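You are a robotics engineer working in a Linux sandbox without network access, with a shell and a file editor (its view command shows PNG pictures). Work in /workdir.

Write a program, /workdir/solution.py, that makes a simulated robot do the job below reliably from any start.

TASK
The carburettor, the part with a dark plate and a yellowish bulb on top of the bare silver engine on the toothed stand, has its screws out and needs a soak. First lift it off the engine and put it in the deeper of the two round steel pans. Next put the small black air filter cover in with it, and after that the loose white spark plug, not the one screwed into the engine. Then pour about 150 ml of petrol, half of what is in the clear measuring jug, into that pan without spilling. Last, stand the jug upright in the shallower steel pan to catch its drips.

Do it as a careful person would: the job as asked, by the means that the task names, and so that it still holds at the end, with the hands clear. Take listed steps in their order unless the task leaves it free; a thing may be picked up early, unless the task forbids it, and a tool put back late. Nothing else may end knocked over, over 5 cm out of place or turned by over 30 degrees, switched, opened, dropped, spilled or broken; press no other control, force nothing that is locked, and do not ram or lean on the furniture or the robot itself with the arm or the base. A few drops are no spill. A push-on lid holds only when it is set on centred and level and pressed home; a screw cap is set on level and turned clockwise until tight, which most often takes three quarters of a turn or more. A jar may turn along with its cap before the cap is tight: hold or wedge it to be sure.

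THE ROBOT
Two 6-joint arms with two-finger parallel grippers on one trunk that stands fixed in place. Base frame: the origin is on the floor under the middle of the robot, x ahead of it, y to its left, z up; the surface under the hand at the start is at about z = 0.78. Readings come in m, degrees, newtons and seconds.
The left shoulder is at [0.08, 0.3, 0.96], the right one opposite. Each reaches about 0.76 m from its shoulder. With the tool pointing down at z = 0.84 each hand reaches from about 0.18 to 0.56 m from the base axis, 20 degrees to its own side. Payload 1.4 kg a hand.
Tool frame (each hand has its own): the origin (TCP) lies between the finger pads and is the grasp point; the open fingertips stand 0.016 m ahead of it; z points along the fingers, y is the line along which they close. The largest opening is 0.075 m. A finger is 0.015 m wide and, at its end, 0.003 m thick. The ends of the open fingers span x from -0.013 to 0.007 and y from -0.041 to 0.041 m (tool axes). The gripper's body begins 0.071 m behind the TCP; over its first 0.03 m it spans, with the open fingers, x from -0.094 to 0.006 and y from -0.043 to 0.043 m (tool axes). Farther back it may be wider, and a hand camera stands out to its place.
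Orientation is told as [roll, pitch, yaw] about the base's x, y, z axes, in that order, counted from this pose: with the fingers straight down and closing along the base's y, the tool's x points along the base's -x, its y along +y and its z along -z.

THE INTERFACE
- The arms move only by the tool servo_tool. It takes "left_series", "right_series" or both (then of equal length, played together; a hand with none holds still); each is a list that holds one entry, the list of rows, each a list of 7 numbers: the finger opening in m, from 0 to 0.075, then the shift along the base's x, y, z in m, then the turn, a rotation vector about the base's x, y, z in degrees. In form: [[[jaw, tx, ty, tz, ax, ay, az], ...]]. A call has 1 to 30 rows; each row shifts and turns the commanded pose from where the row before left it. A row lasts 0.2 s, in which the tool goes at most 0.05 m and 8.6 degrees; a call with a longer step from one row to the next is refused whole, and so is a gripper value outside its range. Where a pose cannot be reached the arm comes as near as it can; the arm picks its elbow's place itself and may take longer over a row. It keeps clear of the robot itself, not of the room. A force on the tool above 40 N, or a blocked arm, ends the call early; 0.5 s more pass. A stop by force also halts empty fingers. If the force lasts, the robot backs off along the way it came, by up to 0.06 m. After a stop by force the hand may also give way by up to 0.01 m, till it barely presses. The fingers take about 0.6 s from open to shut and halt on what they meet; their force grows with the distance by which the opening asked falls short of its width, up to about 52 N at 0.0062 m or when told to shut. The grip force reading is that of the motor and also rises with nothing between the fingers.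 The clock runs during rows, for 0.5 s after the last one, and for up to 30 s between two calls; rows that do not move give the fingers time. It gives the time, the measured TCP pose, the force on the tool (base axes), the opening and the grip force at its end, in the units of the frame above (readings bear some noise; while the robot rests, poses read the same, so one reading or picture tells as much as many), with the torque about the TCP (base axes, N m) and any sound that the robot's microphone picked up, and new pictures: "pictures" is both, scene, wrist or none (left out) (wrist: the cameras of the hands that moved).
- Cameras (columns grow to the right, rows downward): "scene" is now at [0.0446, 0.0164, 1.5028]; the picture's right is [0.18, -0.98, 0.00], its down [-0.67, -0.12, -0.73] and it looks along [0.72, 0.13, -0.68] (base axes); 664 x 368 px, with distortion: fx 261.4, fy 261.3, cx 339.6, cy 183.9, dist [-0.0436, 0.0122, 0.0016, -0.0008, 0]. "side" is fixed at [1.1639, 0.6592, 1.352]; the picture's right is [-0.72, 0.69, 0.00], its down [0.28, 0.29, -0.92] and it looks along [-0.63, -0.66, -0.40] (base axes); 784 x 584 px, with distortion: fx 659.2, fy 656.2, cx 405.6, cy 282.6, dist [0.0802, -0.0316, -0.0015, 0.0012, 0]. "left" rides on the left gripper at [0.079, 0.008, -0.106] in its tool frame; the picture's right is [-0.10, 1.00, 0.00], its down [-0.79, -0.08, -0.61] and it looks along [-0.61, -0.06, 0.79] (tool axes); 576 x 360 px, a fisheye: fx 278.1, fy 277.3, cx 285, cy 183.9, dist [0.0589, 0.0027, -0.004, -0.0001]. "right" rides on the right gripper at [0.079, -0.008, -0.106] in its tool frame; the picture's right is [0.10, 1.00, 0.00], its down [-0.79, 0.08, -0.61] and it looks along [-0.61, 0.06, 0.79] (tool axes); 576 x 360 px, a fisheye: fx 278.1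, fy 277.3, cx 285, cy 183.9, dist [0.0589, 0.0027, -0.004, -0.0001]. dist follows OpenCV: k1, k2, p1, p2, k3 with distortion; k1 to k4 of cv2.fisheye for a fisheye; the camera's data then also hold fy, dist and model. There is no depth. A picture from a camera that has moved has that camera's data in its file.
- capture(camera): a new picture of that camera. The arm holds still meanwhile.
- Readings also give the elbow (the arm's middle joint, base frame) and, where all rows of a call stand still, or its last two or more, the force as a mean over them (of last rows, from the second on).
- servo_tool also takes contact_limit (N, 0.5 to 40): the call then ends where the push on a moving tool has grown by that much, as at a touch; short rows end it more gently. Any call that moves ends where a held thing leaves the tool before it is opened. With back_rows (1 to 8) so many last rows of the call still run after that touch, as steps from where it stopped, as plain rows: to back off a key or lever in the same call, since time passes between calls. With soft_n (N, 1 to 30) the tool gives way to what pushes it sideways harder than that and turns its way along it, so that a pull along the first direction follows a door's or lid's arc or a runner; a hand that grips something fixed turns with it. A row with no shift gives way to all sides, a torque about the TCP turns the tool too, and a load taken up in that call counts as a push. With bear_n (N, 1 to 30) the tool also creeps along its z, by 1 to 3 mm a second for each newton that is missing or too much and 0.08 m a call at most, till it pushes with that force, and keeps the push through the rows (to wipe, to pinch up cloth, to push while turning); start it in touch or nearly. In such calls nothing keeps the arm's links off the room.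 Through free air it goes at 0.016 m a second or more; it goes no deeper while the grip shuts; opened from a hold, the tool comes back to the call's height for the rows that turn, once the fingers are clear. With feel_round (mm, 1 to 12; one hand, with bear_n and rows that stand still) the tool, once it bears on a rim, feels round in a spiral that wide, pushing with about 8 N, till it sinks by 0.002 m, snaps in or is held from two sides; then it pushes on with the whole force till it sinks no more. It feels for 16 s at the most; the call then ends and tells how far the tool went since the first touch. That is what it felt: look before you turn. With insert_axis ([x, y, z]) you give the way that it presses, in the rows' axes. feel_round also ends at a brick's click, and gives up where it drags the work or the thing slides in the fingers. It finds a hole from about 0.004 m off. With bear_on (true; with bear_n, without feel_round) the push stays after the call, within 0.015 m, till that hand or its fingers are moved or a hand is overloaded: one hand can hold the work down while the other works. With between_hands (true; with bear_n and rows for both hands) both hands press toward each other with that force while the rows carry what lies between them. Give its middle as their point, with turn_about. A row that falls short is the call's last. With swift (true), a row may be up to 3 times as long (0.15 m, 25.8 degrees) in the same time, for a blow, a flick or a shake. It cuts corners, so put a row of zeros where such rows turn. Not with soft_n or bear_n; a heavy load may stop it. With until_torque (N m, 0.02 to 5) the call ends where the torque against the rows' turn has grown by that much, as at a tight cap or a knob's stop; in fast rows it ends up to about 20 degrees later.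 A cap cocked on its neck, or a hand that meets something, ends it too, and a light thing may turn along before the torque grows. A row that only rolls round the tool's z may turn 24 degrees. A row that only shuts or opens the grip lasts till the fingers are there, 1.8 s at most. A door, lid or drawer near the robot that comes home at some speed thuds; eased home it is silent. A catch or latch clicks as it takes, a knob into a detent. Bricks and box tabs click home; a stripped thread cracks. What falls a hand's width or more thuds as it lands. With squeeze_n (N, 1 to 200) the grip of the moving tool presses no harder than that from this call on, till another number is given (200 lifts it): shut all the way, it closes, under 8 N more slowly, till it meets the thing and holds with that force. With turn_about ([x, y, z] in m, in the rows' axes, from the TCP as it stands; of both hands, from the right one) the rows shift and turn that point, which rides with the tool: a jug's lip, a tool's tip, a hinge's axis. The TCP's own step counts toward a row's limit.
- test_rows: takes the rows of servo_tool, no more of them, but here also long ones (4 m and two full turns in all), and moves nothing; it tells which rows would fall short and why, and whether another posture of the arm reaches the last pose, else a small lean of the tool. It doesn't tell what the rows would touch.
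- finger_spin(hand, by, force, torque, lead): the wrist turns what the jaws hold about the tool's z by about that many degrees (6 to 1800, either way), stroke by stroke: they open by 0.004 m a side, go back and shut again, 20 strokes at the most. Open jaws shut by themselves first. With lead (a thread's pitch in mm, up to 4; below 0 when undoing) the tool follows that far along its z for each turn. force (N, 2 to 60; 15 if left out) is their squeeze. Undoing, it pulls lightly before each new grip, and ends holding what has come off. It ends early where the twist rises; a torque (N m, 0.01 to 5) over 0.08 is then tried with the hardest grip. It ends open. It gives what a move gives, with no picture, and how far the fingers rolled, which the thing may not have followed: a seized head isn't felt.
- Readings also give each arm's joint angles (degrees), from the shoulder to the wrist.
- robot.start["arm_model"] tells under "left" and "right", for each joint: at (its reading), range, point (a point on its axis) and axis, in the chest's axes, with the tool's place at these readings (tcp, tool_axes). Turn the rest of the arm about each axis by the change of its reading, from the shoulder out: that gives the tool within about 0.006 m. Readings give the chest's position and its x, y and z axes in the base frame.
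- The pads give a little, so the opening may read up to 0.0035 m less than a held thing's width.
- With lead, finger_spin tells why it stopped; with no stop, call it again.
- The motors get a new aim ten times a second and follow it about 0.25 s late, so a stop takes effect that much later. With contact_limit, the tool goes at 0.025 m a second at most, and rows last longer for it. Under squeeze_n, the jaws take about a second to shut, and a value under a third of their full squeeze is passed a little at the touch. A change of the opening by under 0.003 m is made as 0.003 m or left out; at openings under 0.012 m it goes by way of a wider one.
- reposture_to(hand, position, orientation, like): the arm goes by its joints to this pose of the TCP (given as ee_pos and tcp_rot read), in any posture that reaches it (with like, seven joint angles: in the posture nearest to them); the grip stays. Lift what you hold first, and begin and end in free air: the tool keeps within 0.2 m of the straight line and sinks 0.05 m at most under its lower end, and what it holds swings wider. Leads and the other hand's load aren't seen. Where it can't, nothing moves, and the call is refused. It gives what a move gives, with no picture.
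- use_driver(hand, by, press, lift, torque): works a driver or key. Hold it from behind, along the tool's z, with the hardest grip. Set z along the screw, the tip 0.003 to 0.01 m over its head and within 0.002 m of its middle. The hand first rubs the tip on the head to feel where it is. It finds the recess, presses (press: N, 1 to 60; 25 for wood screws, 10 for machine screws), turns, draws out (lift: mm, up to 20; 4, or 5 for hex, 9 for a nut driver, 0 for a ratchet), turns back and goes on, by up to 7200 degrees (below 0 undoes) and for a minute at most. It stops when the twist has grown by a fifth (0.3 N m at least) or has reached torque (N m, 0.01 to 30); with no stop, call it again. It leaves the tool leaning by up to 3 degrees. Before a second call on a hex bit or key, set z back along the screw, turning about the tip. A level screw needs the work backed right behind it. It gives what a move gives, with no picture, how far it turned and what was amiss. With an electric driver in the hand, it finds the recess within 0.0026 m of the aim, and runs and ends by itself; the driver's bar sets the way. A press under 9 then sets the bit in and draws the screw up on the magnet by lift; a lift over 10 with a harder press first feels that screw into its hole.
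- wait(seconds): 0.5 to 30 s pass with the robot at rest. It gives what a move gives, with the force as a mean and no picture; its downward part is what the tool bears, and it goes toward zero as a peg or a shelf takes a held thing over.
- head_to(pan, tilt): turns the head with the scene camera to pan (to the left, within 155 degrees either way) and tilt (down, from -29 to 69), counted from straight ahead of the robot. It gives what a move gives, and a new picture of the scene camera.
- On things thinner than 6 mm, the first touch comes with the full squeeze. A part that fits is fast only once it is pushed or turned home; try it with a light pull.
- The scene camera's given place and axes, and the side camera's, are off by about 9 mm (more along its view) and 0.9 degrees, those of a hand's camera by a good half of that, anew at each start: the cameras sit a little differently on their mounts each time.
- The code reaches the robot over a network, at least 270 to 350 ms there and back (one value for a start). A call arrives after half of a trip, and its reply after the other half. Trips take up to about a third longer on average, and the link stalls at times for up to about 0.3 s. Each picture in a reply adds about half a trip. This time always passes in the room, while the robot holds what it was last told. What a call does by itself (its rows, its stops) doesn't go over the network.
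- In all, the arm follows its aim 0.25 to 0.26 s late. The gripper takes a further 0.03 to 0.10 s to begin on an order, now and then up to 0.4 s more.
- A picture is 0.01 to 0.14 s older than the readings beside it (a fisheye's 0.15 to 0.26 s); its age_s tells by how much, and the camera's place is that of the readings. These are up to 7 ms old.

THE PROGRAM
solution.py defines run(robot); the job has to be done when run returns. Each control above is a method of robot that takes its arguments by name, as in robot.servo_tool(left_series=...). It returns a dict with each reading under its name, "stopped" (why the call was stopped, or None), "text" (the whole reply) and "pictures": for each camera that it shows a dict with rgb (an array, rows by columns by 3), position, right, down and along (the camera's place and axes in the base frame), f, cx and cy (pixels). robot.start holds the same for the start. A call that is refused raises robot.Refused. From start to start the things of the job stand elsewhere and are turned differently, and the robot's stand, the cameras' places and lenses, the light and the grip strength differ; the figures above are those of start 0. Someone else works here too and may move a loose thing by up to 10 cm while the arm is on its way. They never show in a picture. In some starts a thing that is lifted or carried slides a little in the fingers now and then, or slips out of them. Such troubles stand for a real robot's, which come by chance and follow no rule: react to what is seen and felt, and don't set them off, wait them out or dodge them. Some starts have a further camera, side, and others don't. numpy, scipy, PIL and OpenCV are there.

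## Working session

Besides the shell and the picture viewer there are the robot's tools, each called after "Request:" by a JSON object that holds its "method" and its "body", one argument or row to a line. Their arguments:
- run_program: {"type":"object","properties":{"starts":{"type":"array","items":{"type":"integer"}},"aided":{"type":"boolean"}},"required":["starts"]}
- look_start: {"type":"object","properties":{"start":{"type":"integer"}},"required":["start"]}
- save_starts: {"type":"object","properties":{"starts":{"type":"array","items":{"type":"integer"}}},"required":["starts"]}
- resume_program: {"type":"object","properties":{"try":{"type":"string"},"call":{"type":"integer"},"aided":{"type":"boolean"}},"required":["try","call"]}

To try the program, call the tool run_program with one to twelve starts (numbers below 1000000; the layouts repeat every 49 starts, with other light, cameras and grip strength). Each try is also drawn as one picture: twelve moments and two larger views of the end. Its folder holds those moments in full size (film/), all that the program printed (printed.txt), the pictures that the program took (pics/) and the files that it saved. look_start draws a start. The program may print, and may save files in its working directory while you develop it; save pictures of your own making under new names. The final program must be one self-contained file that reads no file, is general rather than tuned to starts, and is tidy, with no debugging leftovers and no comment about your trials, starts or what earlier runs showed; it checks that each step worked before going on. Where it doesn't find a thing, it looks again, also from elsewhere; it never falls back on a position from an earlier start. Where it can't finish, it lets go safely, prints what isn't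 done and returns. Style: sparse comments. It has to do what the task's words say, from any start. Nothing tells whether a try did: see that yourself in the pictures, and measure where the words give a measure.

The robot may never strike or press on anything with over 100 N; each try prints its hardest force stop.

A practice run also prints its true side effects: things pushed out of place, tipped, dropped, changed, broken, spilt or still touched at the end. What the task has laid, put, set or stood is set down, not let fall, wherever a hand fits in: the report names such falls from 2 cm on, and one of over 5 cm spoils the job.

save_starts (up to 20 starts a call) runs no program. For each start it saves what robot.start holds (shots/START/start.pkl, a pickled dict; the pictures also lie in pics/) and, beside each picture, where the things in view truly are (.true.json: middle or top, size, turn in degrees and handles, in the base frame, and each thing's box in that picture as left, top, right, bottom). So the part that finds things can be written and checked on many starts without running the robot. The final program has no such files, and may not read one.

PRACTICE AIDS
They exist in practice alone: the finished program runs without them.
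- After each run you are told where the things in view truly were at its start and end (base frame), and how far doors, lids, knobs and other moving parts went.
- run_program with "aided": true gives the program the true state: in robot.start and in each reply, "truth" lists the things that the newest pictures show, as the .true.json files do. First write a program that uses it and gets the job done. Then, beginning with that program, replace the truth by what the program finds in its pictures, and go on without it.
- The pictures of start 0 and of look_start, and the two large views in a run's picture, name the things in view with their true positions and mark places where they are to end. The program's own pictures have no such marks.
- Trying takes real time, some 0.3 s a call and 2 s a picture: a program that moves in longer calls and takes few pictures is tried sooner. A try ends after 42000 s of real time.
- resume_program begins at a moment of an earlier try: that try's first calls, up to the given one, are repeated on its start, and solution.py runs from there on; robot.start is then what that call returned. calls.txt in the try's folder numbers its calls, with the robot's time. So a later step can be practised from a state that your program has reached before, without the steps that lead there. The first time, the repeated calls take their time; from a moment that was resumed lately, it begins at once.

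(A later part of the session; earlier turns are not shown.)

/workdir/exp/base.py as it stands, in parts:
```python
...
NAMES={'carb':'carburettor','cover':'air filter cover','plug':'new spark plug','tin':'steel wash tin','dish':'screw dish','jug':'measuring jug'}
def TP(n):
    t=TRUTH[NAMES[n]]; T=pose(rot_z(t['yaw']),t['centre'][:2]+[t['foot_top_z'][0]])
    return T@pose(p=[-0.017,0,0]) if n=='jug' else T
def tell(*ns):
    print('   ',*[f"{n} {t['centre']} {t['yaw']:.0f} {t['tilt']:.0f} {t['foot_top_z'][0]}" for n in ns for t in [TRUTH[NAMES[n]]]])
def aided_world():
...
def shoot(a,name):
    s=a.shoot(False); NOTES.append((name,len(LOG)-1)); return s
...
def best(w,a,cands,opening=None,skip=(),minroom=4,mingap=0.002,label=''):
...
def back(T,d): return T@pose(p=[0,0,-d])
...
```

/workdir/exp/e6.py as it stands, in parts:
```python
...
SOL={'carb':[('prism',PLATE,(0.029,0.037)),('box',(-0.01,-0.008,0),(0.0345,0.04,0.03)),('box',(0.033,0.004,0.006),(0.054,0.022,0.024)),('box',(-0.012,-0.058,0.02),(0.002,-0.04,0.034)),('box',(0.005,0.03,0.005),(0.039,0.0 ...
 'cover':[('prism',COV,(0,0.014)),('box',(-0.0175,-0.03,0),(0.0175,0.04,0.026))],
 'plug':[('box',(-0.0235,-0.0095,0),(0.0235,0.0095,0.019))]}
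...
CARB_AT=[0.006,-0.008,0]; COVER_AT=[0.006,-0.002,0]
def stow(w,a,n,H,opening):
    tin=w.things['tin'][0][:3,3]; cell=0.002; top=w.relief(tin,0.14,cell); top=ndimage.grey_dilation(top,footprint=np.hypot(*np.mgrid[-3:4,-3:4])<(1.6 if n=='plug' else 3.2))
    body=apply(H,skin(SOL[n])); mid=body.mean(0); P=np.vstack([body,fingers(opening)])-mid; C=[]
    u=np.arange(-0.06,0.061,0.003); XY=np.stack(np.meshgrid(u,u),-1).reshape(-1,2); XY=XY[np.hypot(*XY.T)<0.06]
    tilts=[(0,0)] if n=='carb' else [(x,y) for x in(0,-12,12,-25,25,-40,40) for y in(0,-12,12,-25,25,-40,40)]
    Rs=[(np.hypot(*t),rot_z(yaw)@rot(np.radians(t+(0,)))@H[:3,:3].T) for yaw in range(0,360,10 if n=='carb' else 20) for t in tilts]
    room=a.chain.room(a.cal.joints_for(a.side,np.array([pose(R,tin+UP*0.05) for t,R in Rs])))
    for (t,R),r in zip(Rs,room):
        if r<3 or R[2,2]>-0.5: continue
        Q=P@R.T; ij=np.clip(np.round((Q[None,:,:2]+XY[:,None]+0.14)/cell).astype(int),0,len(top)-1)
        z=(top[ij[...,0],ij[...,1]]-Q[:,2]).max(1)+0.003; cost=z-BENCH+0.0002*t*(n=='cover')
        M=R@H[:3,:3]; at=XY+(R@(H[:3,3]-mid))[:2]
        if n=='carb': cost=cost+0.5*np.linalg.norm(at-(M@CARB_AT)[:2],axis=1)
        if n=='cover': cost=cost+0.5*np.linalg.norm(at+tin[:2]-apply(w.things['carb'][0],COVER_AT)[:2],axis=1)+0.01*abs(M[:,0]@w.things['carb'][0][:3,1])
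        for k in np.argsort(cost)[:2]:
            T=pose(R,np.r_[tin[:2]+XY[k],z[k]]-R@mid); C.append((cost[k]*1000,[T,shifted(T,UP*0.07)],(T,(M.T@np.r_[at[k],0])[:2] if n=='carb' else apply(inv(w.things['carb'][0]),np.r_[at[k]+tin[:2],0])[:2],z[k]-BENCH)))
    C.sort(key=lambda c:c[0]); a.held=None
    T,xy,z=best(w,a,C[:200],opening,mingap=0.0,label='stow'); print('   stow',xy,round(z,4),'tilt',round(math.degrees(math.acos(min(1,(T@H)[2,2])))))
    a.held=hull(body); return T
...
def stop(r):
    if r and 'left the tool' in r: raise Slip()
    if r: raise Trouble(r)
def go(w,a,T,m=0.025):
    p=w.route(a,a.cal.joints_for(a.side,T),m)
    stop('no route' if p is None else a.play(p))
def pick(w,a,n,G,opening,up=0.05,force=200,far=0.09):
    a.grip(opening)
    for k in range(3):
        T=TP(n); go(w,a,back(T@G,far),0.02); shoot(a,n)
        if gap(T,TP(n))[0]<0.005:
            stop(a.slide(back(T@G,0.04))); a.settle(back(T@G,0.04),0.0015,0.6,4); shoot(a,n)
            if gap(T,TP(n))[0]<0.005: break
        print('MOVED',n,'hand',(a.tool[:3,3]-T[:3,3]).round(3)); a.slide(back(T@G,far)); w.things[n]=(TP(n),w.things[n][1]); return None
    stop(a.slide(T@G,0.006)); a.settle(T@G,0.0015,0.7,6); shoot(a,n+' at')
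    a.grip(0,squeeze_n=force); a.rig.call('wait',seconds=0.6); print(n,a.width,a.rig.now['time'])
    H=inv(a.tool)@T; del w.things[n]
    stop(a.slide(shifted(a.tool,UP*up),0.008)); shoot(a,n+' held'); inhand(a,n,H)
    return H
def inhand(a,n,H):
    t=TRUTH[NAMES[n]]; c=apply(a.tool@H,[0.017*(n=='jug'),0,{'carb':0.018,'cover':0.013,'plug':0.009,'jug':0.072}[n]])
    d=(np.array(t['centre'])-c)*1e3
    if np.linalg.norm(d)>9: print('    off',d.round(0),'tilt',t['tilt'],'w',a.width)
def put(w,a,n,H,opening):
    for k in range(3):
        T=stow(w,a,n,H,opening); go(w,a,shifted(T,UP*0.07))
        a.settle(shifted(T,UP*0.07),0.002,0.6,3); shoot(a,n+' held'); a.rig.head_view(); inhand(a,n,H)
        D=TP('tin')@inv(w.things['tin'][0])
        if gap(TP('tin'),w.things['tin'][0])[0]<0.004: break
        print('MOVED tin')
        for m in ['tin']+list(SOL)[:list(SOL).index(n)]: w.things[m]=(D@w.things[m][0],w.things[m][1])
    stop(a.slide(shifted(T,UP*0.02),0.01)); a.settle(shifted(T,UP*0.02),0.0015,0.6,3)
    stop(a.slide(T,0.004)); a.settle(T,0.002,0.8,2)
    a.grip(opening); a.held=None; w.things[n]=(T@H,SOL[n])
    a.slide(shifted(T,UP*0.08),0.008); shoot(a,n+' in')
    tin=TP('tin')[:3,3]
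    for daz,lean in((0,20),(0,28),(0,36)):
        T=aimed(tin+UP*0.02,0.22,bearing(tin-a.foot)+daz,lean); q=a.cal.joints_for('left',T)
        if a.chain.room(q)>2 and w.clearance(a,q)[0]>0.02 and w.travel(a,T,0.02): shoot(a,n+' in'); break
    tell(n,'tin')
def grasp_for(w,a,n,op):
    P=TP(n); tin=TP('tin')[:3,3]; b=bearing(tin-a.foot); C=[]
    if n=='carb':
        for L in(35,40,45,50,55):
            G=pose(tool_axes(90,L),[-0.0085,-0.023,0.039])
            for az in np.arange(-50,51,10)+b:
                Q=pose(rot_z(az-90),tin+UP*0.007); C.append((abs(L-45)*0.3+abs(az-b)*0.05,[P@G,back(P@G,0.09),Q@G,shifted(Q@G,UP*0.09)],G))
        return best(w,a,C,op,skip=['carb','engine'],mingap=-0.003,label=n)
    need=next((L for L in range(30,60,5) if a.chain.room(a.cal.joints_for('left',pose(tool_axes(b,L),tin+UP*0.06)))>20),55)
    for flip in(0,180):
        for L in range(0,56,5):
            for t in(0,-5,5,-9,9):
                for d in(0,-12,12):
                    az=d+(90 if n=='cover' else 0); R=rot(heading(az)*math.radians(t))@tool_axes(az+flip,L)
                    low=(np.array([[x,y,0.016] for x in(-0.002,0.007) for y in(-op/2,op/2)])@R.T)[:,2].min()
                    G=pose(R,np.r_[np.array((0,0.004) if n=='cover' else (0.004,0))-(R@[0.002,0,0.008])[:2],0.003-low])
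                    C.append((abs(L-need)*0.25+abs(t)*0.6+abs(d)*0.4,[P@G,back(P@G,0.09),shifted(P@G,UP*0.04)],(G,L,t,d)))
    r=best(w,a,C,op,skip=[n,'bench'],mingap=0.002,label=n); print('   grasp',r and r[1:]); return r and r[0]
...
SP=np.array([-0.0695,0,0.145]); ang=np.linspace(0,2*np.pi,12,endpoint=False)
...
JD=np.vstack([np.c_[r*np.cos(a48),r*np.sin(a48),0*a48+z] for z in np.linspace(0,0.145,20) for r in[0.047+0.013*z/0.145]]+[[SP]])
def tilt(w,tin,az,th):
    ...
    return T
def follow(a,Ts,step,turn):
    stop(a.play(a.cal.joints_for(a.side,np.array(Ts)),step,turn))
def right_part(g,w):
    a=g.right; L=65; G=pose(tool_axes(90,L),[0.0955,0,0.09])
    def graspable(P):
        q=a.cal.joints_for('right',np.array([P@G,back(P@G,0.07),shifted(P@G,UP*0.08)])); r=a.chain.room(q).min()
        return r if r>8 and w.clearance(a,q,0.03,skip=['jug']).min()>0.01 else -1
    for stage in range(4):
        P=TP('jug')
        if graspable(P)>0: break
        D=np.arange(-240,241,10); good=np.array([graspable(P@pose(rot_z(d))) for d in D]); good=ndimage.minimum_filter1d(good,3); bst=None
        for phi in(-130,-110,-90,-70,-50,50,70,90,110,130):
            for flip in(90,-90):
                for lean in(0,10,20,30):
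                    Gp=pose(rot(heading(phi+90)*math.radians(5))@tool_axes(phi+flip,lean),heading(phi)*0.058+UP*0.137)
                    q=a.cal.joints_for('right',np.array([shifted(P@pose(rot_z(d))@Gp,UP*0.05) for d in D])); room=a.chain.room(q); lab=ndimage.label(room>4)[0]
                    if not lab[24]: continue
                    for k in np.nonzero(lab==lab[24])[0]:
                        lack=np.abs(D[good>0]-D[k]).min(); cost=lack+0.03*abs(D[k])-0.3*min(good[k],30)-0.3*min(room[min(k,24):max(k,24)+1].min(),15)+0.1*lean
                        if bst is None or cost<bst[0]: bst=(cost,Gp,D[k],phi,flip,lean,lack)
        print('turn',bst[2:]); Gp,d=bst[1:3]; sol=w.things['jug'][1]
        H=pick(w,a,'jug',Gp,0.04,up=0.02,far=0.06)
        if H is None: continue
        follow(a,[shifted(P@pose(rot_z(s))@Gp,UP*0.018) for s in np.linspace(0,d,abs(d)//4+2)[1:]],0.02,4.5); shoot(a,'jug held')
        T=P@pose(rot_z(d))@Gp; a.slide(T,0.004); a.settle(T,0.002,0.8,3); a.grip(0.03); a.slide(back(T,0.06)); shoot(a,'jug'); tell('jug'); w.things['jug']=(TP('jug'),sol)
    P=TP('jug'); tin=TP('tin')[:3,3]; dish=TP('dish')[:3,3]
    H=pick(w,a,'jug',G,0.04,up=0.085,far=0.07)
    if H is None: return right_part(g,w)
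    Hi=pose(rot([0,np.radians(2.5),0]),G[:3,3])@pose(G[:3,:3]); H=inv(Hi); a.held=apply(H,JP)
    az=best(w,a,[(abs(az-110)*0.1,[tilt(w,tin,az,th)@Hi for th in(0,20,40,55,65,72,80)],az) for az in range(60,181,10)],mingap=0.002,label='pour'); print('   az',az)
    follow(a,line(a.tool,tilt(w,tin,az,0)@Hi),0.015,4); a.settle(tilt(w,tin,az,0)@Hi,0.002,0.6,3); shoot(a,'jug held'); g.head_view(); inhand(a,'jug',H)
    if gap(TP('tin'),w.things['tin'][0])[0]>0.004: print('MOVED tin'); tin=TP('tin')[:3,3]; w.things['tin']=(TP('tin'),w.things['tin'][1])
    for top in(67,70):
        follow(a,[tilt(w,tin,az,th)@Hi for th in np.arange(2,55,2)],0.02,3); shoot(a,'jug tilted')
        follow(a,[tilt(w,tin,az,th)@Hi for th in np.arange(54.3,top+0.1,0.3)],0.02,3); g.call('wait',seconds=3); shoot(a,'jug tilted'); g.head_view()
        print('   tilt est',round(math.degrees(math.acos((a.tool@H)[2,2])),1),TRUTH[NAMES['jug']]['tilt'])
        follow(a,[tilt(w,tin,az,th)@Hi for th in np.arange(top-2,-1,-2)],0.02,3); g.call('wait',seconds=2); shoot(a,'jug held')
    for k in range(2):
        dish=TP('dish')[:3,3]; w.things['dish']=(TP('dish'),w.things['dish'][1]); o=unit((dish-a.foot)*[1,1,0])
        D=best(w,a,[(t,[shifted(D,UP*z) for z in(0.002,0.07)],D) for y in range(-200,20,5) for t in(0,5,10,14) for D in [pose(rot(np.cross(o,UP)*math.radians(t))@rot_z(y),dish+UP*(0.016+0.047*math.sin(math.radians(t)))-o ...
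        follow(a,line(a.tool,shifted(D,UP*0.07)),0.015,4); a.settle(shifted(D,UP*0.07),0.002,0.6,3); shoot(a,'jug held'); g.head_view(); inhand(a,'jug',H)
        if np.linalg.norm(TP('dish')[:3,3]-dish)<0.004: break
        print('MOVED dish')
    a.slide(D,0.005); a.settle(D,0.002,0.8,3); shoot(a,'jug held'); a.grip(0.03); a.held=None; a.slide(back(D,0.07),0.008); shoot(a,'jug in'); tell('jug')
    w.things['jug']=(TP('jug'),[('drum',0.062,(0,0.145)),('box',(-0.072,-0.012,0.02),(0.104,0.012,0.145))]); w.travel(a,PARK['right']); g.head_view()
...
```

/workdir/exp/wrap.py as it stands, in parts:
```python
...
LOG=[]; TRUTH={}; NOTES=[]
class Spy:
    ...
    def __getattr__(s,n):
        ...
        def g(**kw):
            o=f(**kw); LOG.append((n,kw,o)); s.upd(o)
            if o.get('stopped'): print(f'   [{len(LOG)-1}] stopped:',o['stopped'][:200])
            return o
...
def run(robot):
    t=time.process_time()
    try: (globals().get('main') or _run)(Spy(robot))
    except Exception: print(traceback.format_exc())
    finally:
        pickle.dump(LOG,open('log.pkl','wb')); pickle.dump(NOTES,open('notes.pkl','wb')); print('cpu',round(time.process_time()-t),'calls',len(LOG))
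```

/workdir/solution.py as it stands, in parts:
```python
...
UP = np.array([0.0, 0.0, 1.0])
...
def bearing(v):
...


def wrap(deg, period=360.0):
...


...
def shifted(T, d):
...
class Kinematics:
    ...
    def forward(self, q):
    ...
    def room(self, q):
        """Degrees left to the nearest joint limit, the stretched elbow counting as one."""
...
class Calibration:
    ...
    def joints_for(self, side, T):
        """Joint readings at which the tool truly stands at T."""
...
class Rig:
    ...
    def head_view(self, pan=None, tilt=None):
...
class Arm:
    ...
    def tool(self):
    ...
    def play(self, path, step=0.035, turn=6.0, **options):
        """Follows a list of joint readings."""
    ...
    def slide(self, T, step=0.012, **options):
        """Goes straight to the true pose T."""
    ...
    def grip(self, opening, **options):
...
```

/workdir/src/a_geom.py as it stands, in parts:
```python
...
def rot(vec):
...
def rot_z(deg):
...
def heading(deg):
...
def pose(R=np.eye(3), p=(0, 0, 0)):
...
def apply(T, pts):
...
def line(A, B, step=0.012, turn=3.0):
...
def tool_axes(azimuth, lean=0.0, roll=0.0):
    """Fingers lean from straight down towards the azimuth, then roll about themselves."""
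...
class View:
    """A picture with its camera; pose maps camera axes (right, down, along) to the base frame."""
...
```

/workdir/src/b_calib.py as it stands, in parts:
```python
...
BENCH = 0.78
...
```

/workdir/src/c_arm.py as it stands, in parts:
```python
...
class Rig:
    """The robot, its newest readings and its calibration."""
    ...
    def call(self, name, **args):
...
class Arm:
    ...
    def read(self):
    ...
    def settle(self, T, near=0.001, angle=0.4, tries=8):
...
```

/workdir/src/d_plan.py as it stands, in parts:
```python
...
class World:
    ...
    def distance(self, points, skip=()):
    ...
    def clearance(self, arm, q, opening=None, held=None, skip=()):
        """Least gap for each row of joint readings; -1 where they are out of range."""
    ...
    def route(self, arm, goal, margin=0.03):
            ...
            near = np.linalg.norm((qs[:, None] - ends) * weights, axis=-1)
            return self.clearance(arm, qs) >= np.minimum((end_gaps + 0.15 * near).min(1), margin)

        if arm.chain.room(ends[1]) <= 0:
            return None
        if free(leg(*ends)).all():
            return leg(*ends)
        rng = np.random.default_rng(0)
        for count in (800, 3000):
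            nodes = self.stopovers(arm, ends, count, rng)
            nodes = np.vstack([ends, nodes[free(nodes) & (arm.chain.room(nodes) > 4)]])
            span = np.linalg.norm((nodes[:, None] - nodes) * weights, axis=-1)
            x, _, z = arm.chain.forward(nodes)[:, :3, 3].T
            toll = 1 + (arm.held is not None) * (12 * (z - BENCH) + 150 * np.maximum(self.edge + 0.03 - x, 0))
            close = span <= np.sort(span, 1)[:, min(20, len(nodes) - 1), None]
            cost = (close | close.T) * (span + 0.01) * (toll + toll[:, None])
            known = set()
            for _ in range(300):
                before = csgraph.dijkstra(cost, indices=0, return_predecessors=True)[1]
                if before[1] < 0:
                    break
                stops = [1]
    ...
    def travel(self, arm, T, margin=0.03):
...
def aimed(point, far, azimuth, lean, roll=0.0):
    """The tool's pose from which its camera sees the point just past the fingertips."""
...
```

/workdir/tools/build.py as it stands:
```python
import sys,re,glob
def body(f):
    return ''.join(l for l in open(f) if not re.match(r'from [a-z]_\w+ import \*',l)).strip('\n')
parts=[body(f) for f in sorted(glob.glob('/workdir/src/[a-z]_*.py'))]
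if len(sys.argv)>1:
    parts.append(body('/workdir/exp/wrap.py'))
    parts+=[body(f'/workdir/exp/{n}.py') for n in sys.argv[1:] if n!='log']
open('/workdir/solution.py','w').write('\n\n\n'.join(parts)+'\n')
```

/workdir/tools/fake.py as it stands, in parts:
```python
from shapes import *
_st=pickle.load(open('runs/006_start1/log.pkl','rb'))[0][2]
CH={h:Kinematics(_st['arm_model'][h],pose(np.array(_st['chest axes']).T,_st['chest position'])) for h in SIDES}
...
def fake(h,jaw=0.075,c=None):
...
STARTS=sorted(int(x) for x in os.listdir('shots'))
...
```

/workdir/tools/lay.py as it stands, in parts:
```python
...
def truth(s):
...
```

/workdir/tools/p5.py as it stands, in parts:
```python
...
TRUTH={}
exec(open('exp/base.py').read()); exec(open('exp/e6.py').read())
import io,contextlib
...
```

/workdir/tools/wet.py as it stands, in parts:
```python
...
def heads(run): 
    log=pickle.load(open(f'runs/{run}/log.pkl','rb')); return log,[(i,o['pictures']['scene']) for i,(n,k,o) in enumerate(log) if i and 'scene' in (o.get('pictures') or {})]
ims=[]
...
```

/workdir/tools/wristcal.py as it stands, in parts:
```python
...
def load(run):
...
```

View /workdir/v/a.png

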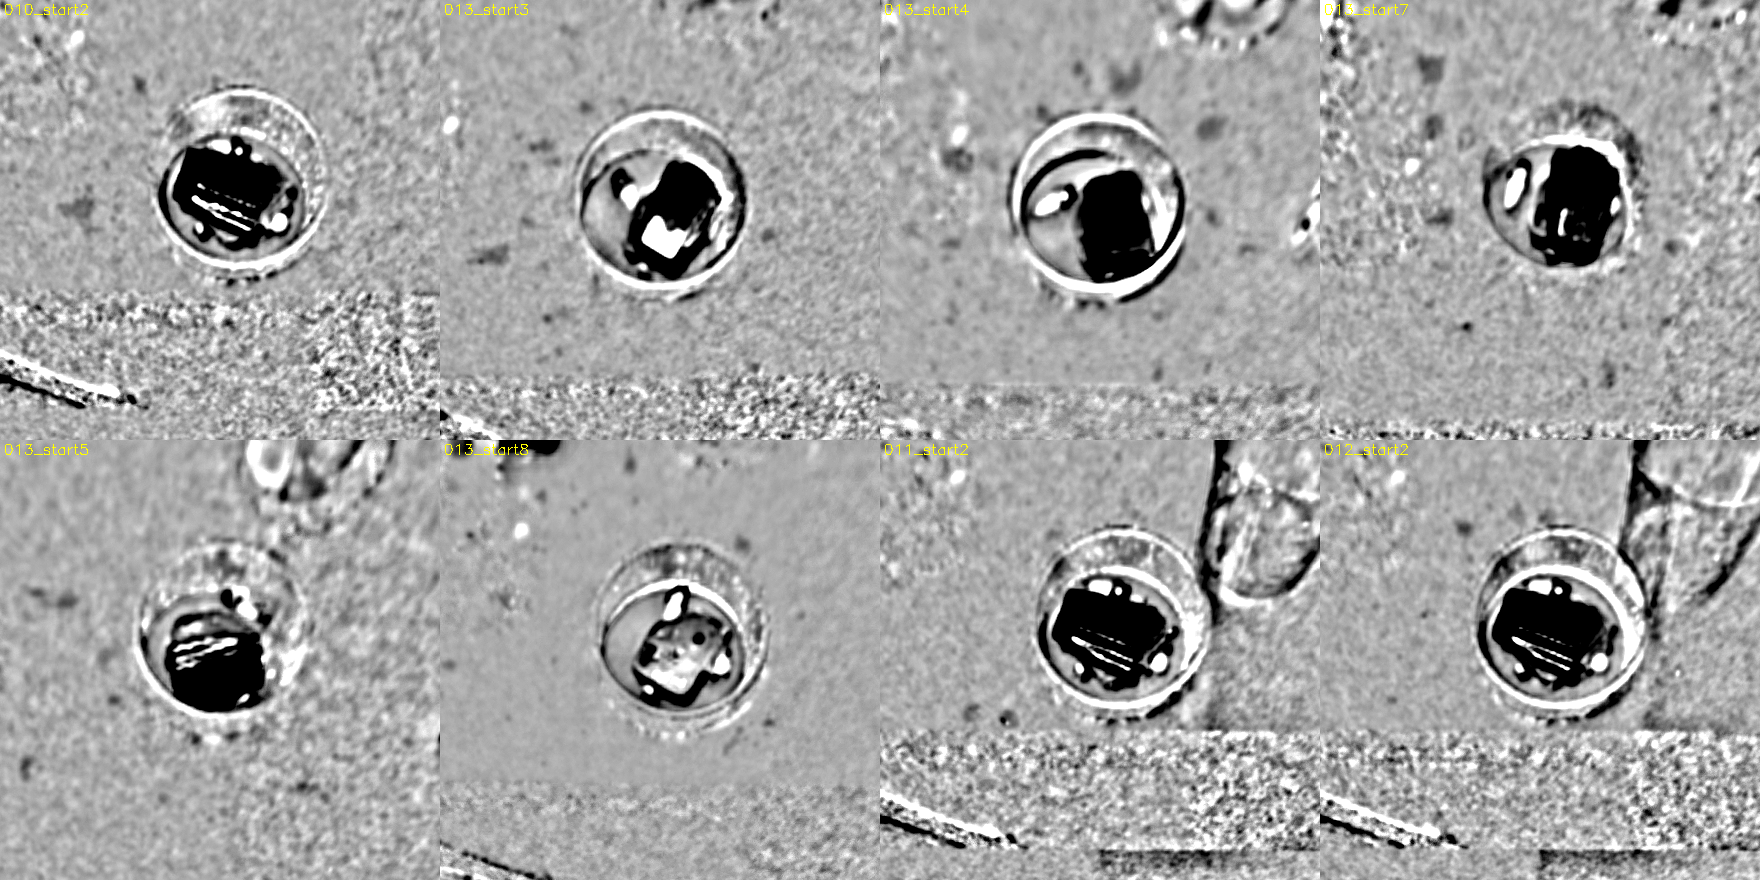

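```bash
cd /workdir && cat > exp/e7.py <<'EOF'
def resume(robot):
    p=pickle.load(open('/workdir/prep.pkl','rb')); TRUTH.update(p['truth']); g=Rig(robot); g.cal.head=p['head']; g.cal.arm=p['arm']; g.cal.overview=View(p['ov']); return g,aided_world()
def tilt2(w,tin,az,th,rin,margin):
    R=rot_z(az+180)@rot([0,-np.radians(th),0]); T=pose(R,np.r_[tin[:2],BENCH+0.25]-heading(az)*rin-R@SP)
    for _ in range(14): T[2,3]-=w.distance(apply(T,JD),['jug','engine','stand','trunk','plug']).min()-margin
    return T
def main(robot):
    g,w=resume(robot); a=g.right; a.jaw=0; tin=TP('tin')[:3,3]; w.things['cover']=(TP('cover'),SOL['cover']); w.things['carb']=(TP('carb'),SOL['carb'])
    Hi=pose(rot([0,np.radians(2.5),0]),[0.0955,0,0.09])@pose(tool_axes(90,65)); az=110
    rin,rate,tops,margin=eval(open('/workdir/mode.txt').read())
    P=lambda th: tilt2(w,tin,az,th,rin,margin)
    follow(a,line(a.tool,P(0)@Hi),0.015,4)
    for top in tops:
        follow(a,[P(th)@Hi for th in np.arange(2,53,2)],0.02,3); a.settle(P(52)@Hi,0.002,0.6,4)
        follow(a,[P(th)@Hi for th in np.arange(52+rate,top+0.01,rate)],0.02,3); g.call('wait',seconds=3)
        follow(a,[P(th)@Hi for th in np.arange(top-2,-1,-2)],0.02,3); g.call('wait',seconds=2)
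    if rin>0.1: follow(a,line(a.tool,tilt2(w,tin,az,0,0.055,0.012)@Hi),0.015,4)
    g.call('wait',seconds=5); shoot(a,'jug held')
EOF
echo "0.17,0.5,[60],0.02" > mode.txt; python3 tools/build.py base e6 e7
```

```text
(no output)
```

Request:
{"method": "resume_program", "body": {
  "try": "010_start2",
  "call": 168
}}

```text
start 2: the program ran to its end; ended at 425 s after 11 calls; force stops 0; side effects: spilled 9 ml or g; jug is still touched; something was spilt; new spark plug was let fall 2 cm into its place; picture: runs/014_start2/film.png
truly, at the start (base frame, m): carburettor middle [0.512, 0.174, 1.049], turned -125.0 degrees; steel wash tin middle [0.382, -0.09, 0.809], turned -92.0 degrees; air filter cover middle [0.499, 0.374, 0.793], turned -127.0 degrees; new spark plug middle [0.35, 0.284, 0.789], turned -90.0 degrees; measuring jug middle [0.404, -0.453, 0.852], turned -67.0 degrees; screw dish middle [0.73, -0.204, 0.801], turned 52.0 degrees; starter cup middle [0.491, 0.187, 0.982], turned to 0.0 degrees (shut 0.0, open 360.0); sprocket engine stand middle [0.507, 0.165, 0.85], turned -90.0 degrees; bare engine middle [0.506, 0.18, 0.985], turned -125.0 degrees; choke lever middle [0.483, 0.198, 1.059], turned to 0.0 degrees (shut 0.0, open 40.0); intake block middle [0.517, 0.159, 1.021], turned -125.0 degrees; primer bulb middle [0.499, 0.133, 1.046], slid to -0.0 (shut 0.0, open 0.006); stop switch wire middle [0.589, 0.237, 0.992]; throttle lever middle [0.531, 0.138, 1.046], turned to -0.0 degrees (shut 0.0, open 60.0); spark plug middle [0.571, 0.113, 0.97], turned -125.0 degrees; oily cotton rag middle [0.612, -0.638, 0.794]
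truly, at the end (base frame, m): carburettor middle [0.374, -0.096, 0.802], turned -134.0 degrees; steel wash tin middle [0.381, -0.09, 0.809], turned -91.0 degrees; air filter cover middle [0.373, -0.075, 0.834], turned 160.0 degrees; new spark plug middle [0.431, -0.082, 0.793], turned 167.0 degrees; measuring jug middle [0.44, -0.222, 0.924], turned -66.0 degrees; screw dish middle [0.73, -0.204, 0.801], turned 52.0 degrees; throttle lever middle [0.387, -0.135, 0.799], turned to -0.0 degrees (shut 0.0, open 60.0); primer bulb middle [0.354, -0.134, 0.799], slid to -0.0 (shut 0.0, open 0.006); choke lever middle [0.349, -0.068, 0.812], turned to 0.0 degrees (shut 0.0, open 40.0); oily cotton rag middle [0.612, -0.638, 0.794]; spark plug middle [0.571, 0.113, 0.97], turned -125.0 degrees; starter cup middle [0.491, 0.187, 0.982], turned to 0.0 degrees (shut 0.0, open 360.0)
truly, parts that move: starter cup turns from 0 (shut) to 360 (open) degrees: 0 at the start, 0 to 0 on the way, 0 at the end; choke lever turns from 0 (shut) to 40 (open) degrees: 0 at the start, 0 to 0 on the way, 0 at the end; primer bulb slides from 0 (shut) to 6 (open) mm: -0 at the start, -0 to -0 on the way, -0 at the end; throttle lever turns from 0 (shut) to 60 (open) degrees: -0 at the start, -0 to -0 on the way, -0 at the end; toolbox hasp turns from 186 (shut) to 0 (open) degrees: -0 at the start, -0 to -0 on the way, -0 at the end
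cpu 1 calls 12
```

```bash
cd /workdir; tail -4 runs/014_start2/calls.txt; echo "0.055,0.25,[71],0.012" > mode.txt
```

```text
176 415.1 s wait
177 418.1 s servo_tool
178 424.0 s wait
179 424.4 s capture
```

Request:
{"method": "resume_program", "body": {
  "try": "014_start2",
  "call": 178
}}

```text
start 2: the program ran to its end; ended at 475 s after 13 calls; force stops 0; side effects: spilled 10 ml or g; jug is still touched; something was spilt; new spark plug was let fall 2 cm into its place; picture: runs/015_start2/film.png
truly, at the start (base frame, m): carburettor middle [0.512, 0.174, 1.049], turned -125.0 degrees; steel wash tin middle [0.382, -0.09, 0.809], turned -92.0 degrees; air filter cover middle [0.499, 0.374, 0.793], turned -127.0 degrees; new spark plug middle [0.35, 0.284, 0.789], turned -90.0 degrees; measuring jug middle [0.404, -0.453, 0.852], turned -67.0 degrees; screw dish middle [0.73, -0.204, 0.801], turned 52.0 degrees; starter cup middle [0.491, 0.187, 0.982], turned to 0.0 degrees (shut 0.0, open 360.0); sprocket engine stand middle [0.507, 0.165, 0.85], turned -90.0 degrees; bare engine middle [0.506, 0.18, 0.985], turned -125.0 degrees; choke lever middle [0.483, 0.198, 1.059], turned to 0.0 degrees (shut 0.0, open 40.0); intake block middle [0.517, 0.159, 1.021], turned -125.0 degrees; primer bulb middle [0.499, 0.133, 1.046], slid to -0.0 (shut 0.0, open 0.006); stop switch wire middle [0.589, 0.237, 0.992]; throttle lever middle [0.531, 0.138, 1.046], turned to -0.0 degrees (shut 0.0, open 60.0); spark plug middle [0.571, 0.113, 0.97], turned -125.0 degrees; oily cotton rag middle [0.612, -0.638, 0.794]
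truly, at the end (base frame, m): carburettor middle [0.374, -0.096, 0.802], turned -134.0 degrees; steel wash tin middle [0.381, -0.09, 0.809], turned -91.0 degrees; air filter cover middle [0.373, -0.075, 0.834], turned 160.0 degrees; new spark plug middle [0.431, -0.082, 0.793], turned 167.0 degrees; measuring jug middle [0.434, -0.215, 0.929], turned -70.0 degrees; screw dish middle [0.73, -0.204, 0.801], turned 52.0 degrees; throttle lever middle [0.387, -0.135, 0.799], turned to -0.0 degrees (shut 0.0, open 60.0); oily cotton rag middle [0.612, -0.638, 0.794]; spark plug middle [0.571, 0.113, 0.97], turned -125.0 degrees; starter cup middle [0.491, 0.187, 0.982], turned to 0.0 degrees (shut 0.0, open 360.0)
truly, parts that move: starter cup turns from 0 (shut) to 360 (open) degrees: 0 at the start, 0 to 0 on the way, 0 at the end; choke lever turns from 0 (shut) to 40 (open) degrees: 0 at the start, 0 to 0 on the way, 0 at the end; primer bulb slides from 0 (shut) to 6 (open) mm: -0 at the start, -0 to -0 on the way, -0 at the end; throttle lever turns from 0 (shut) to 60 (open) degrees: -0 at the start, -0 to -0 on the way, -0 at the end
cpu 3 calls 14
```

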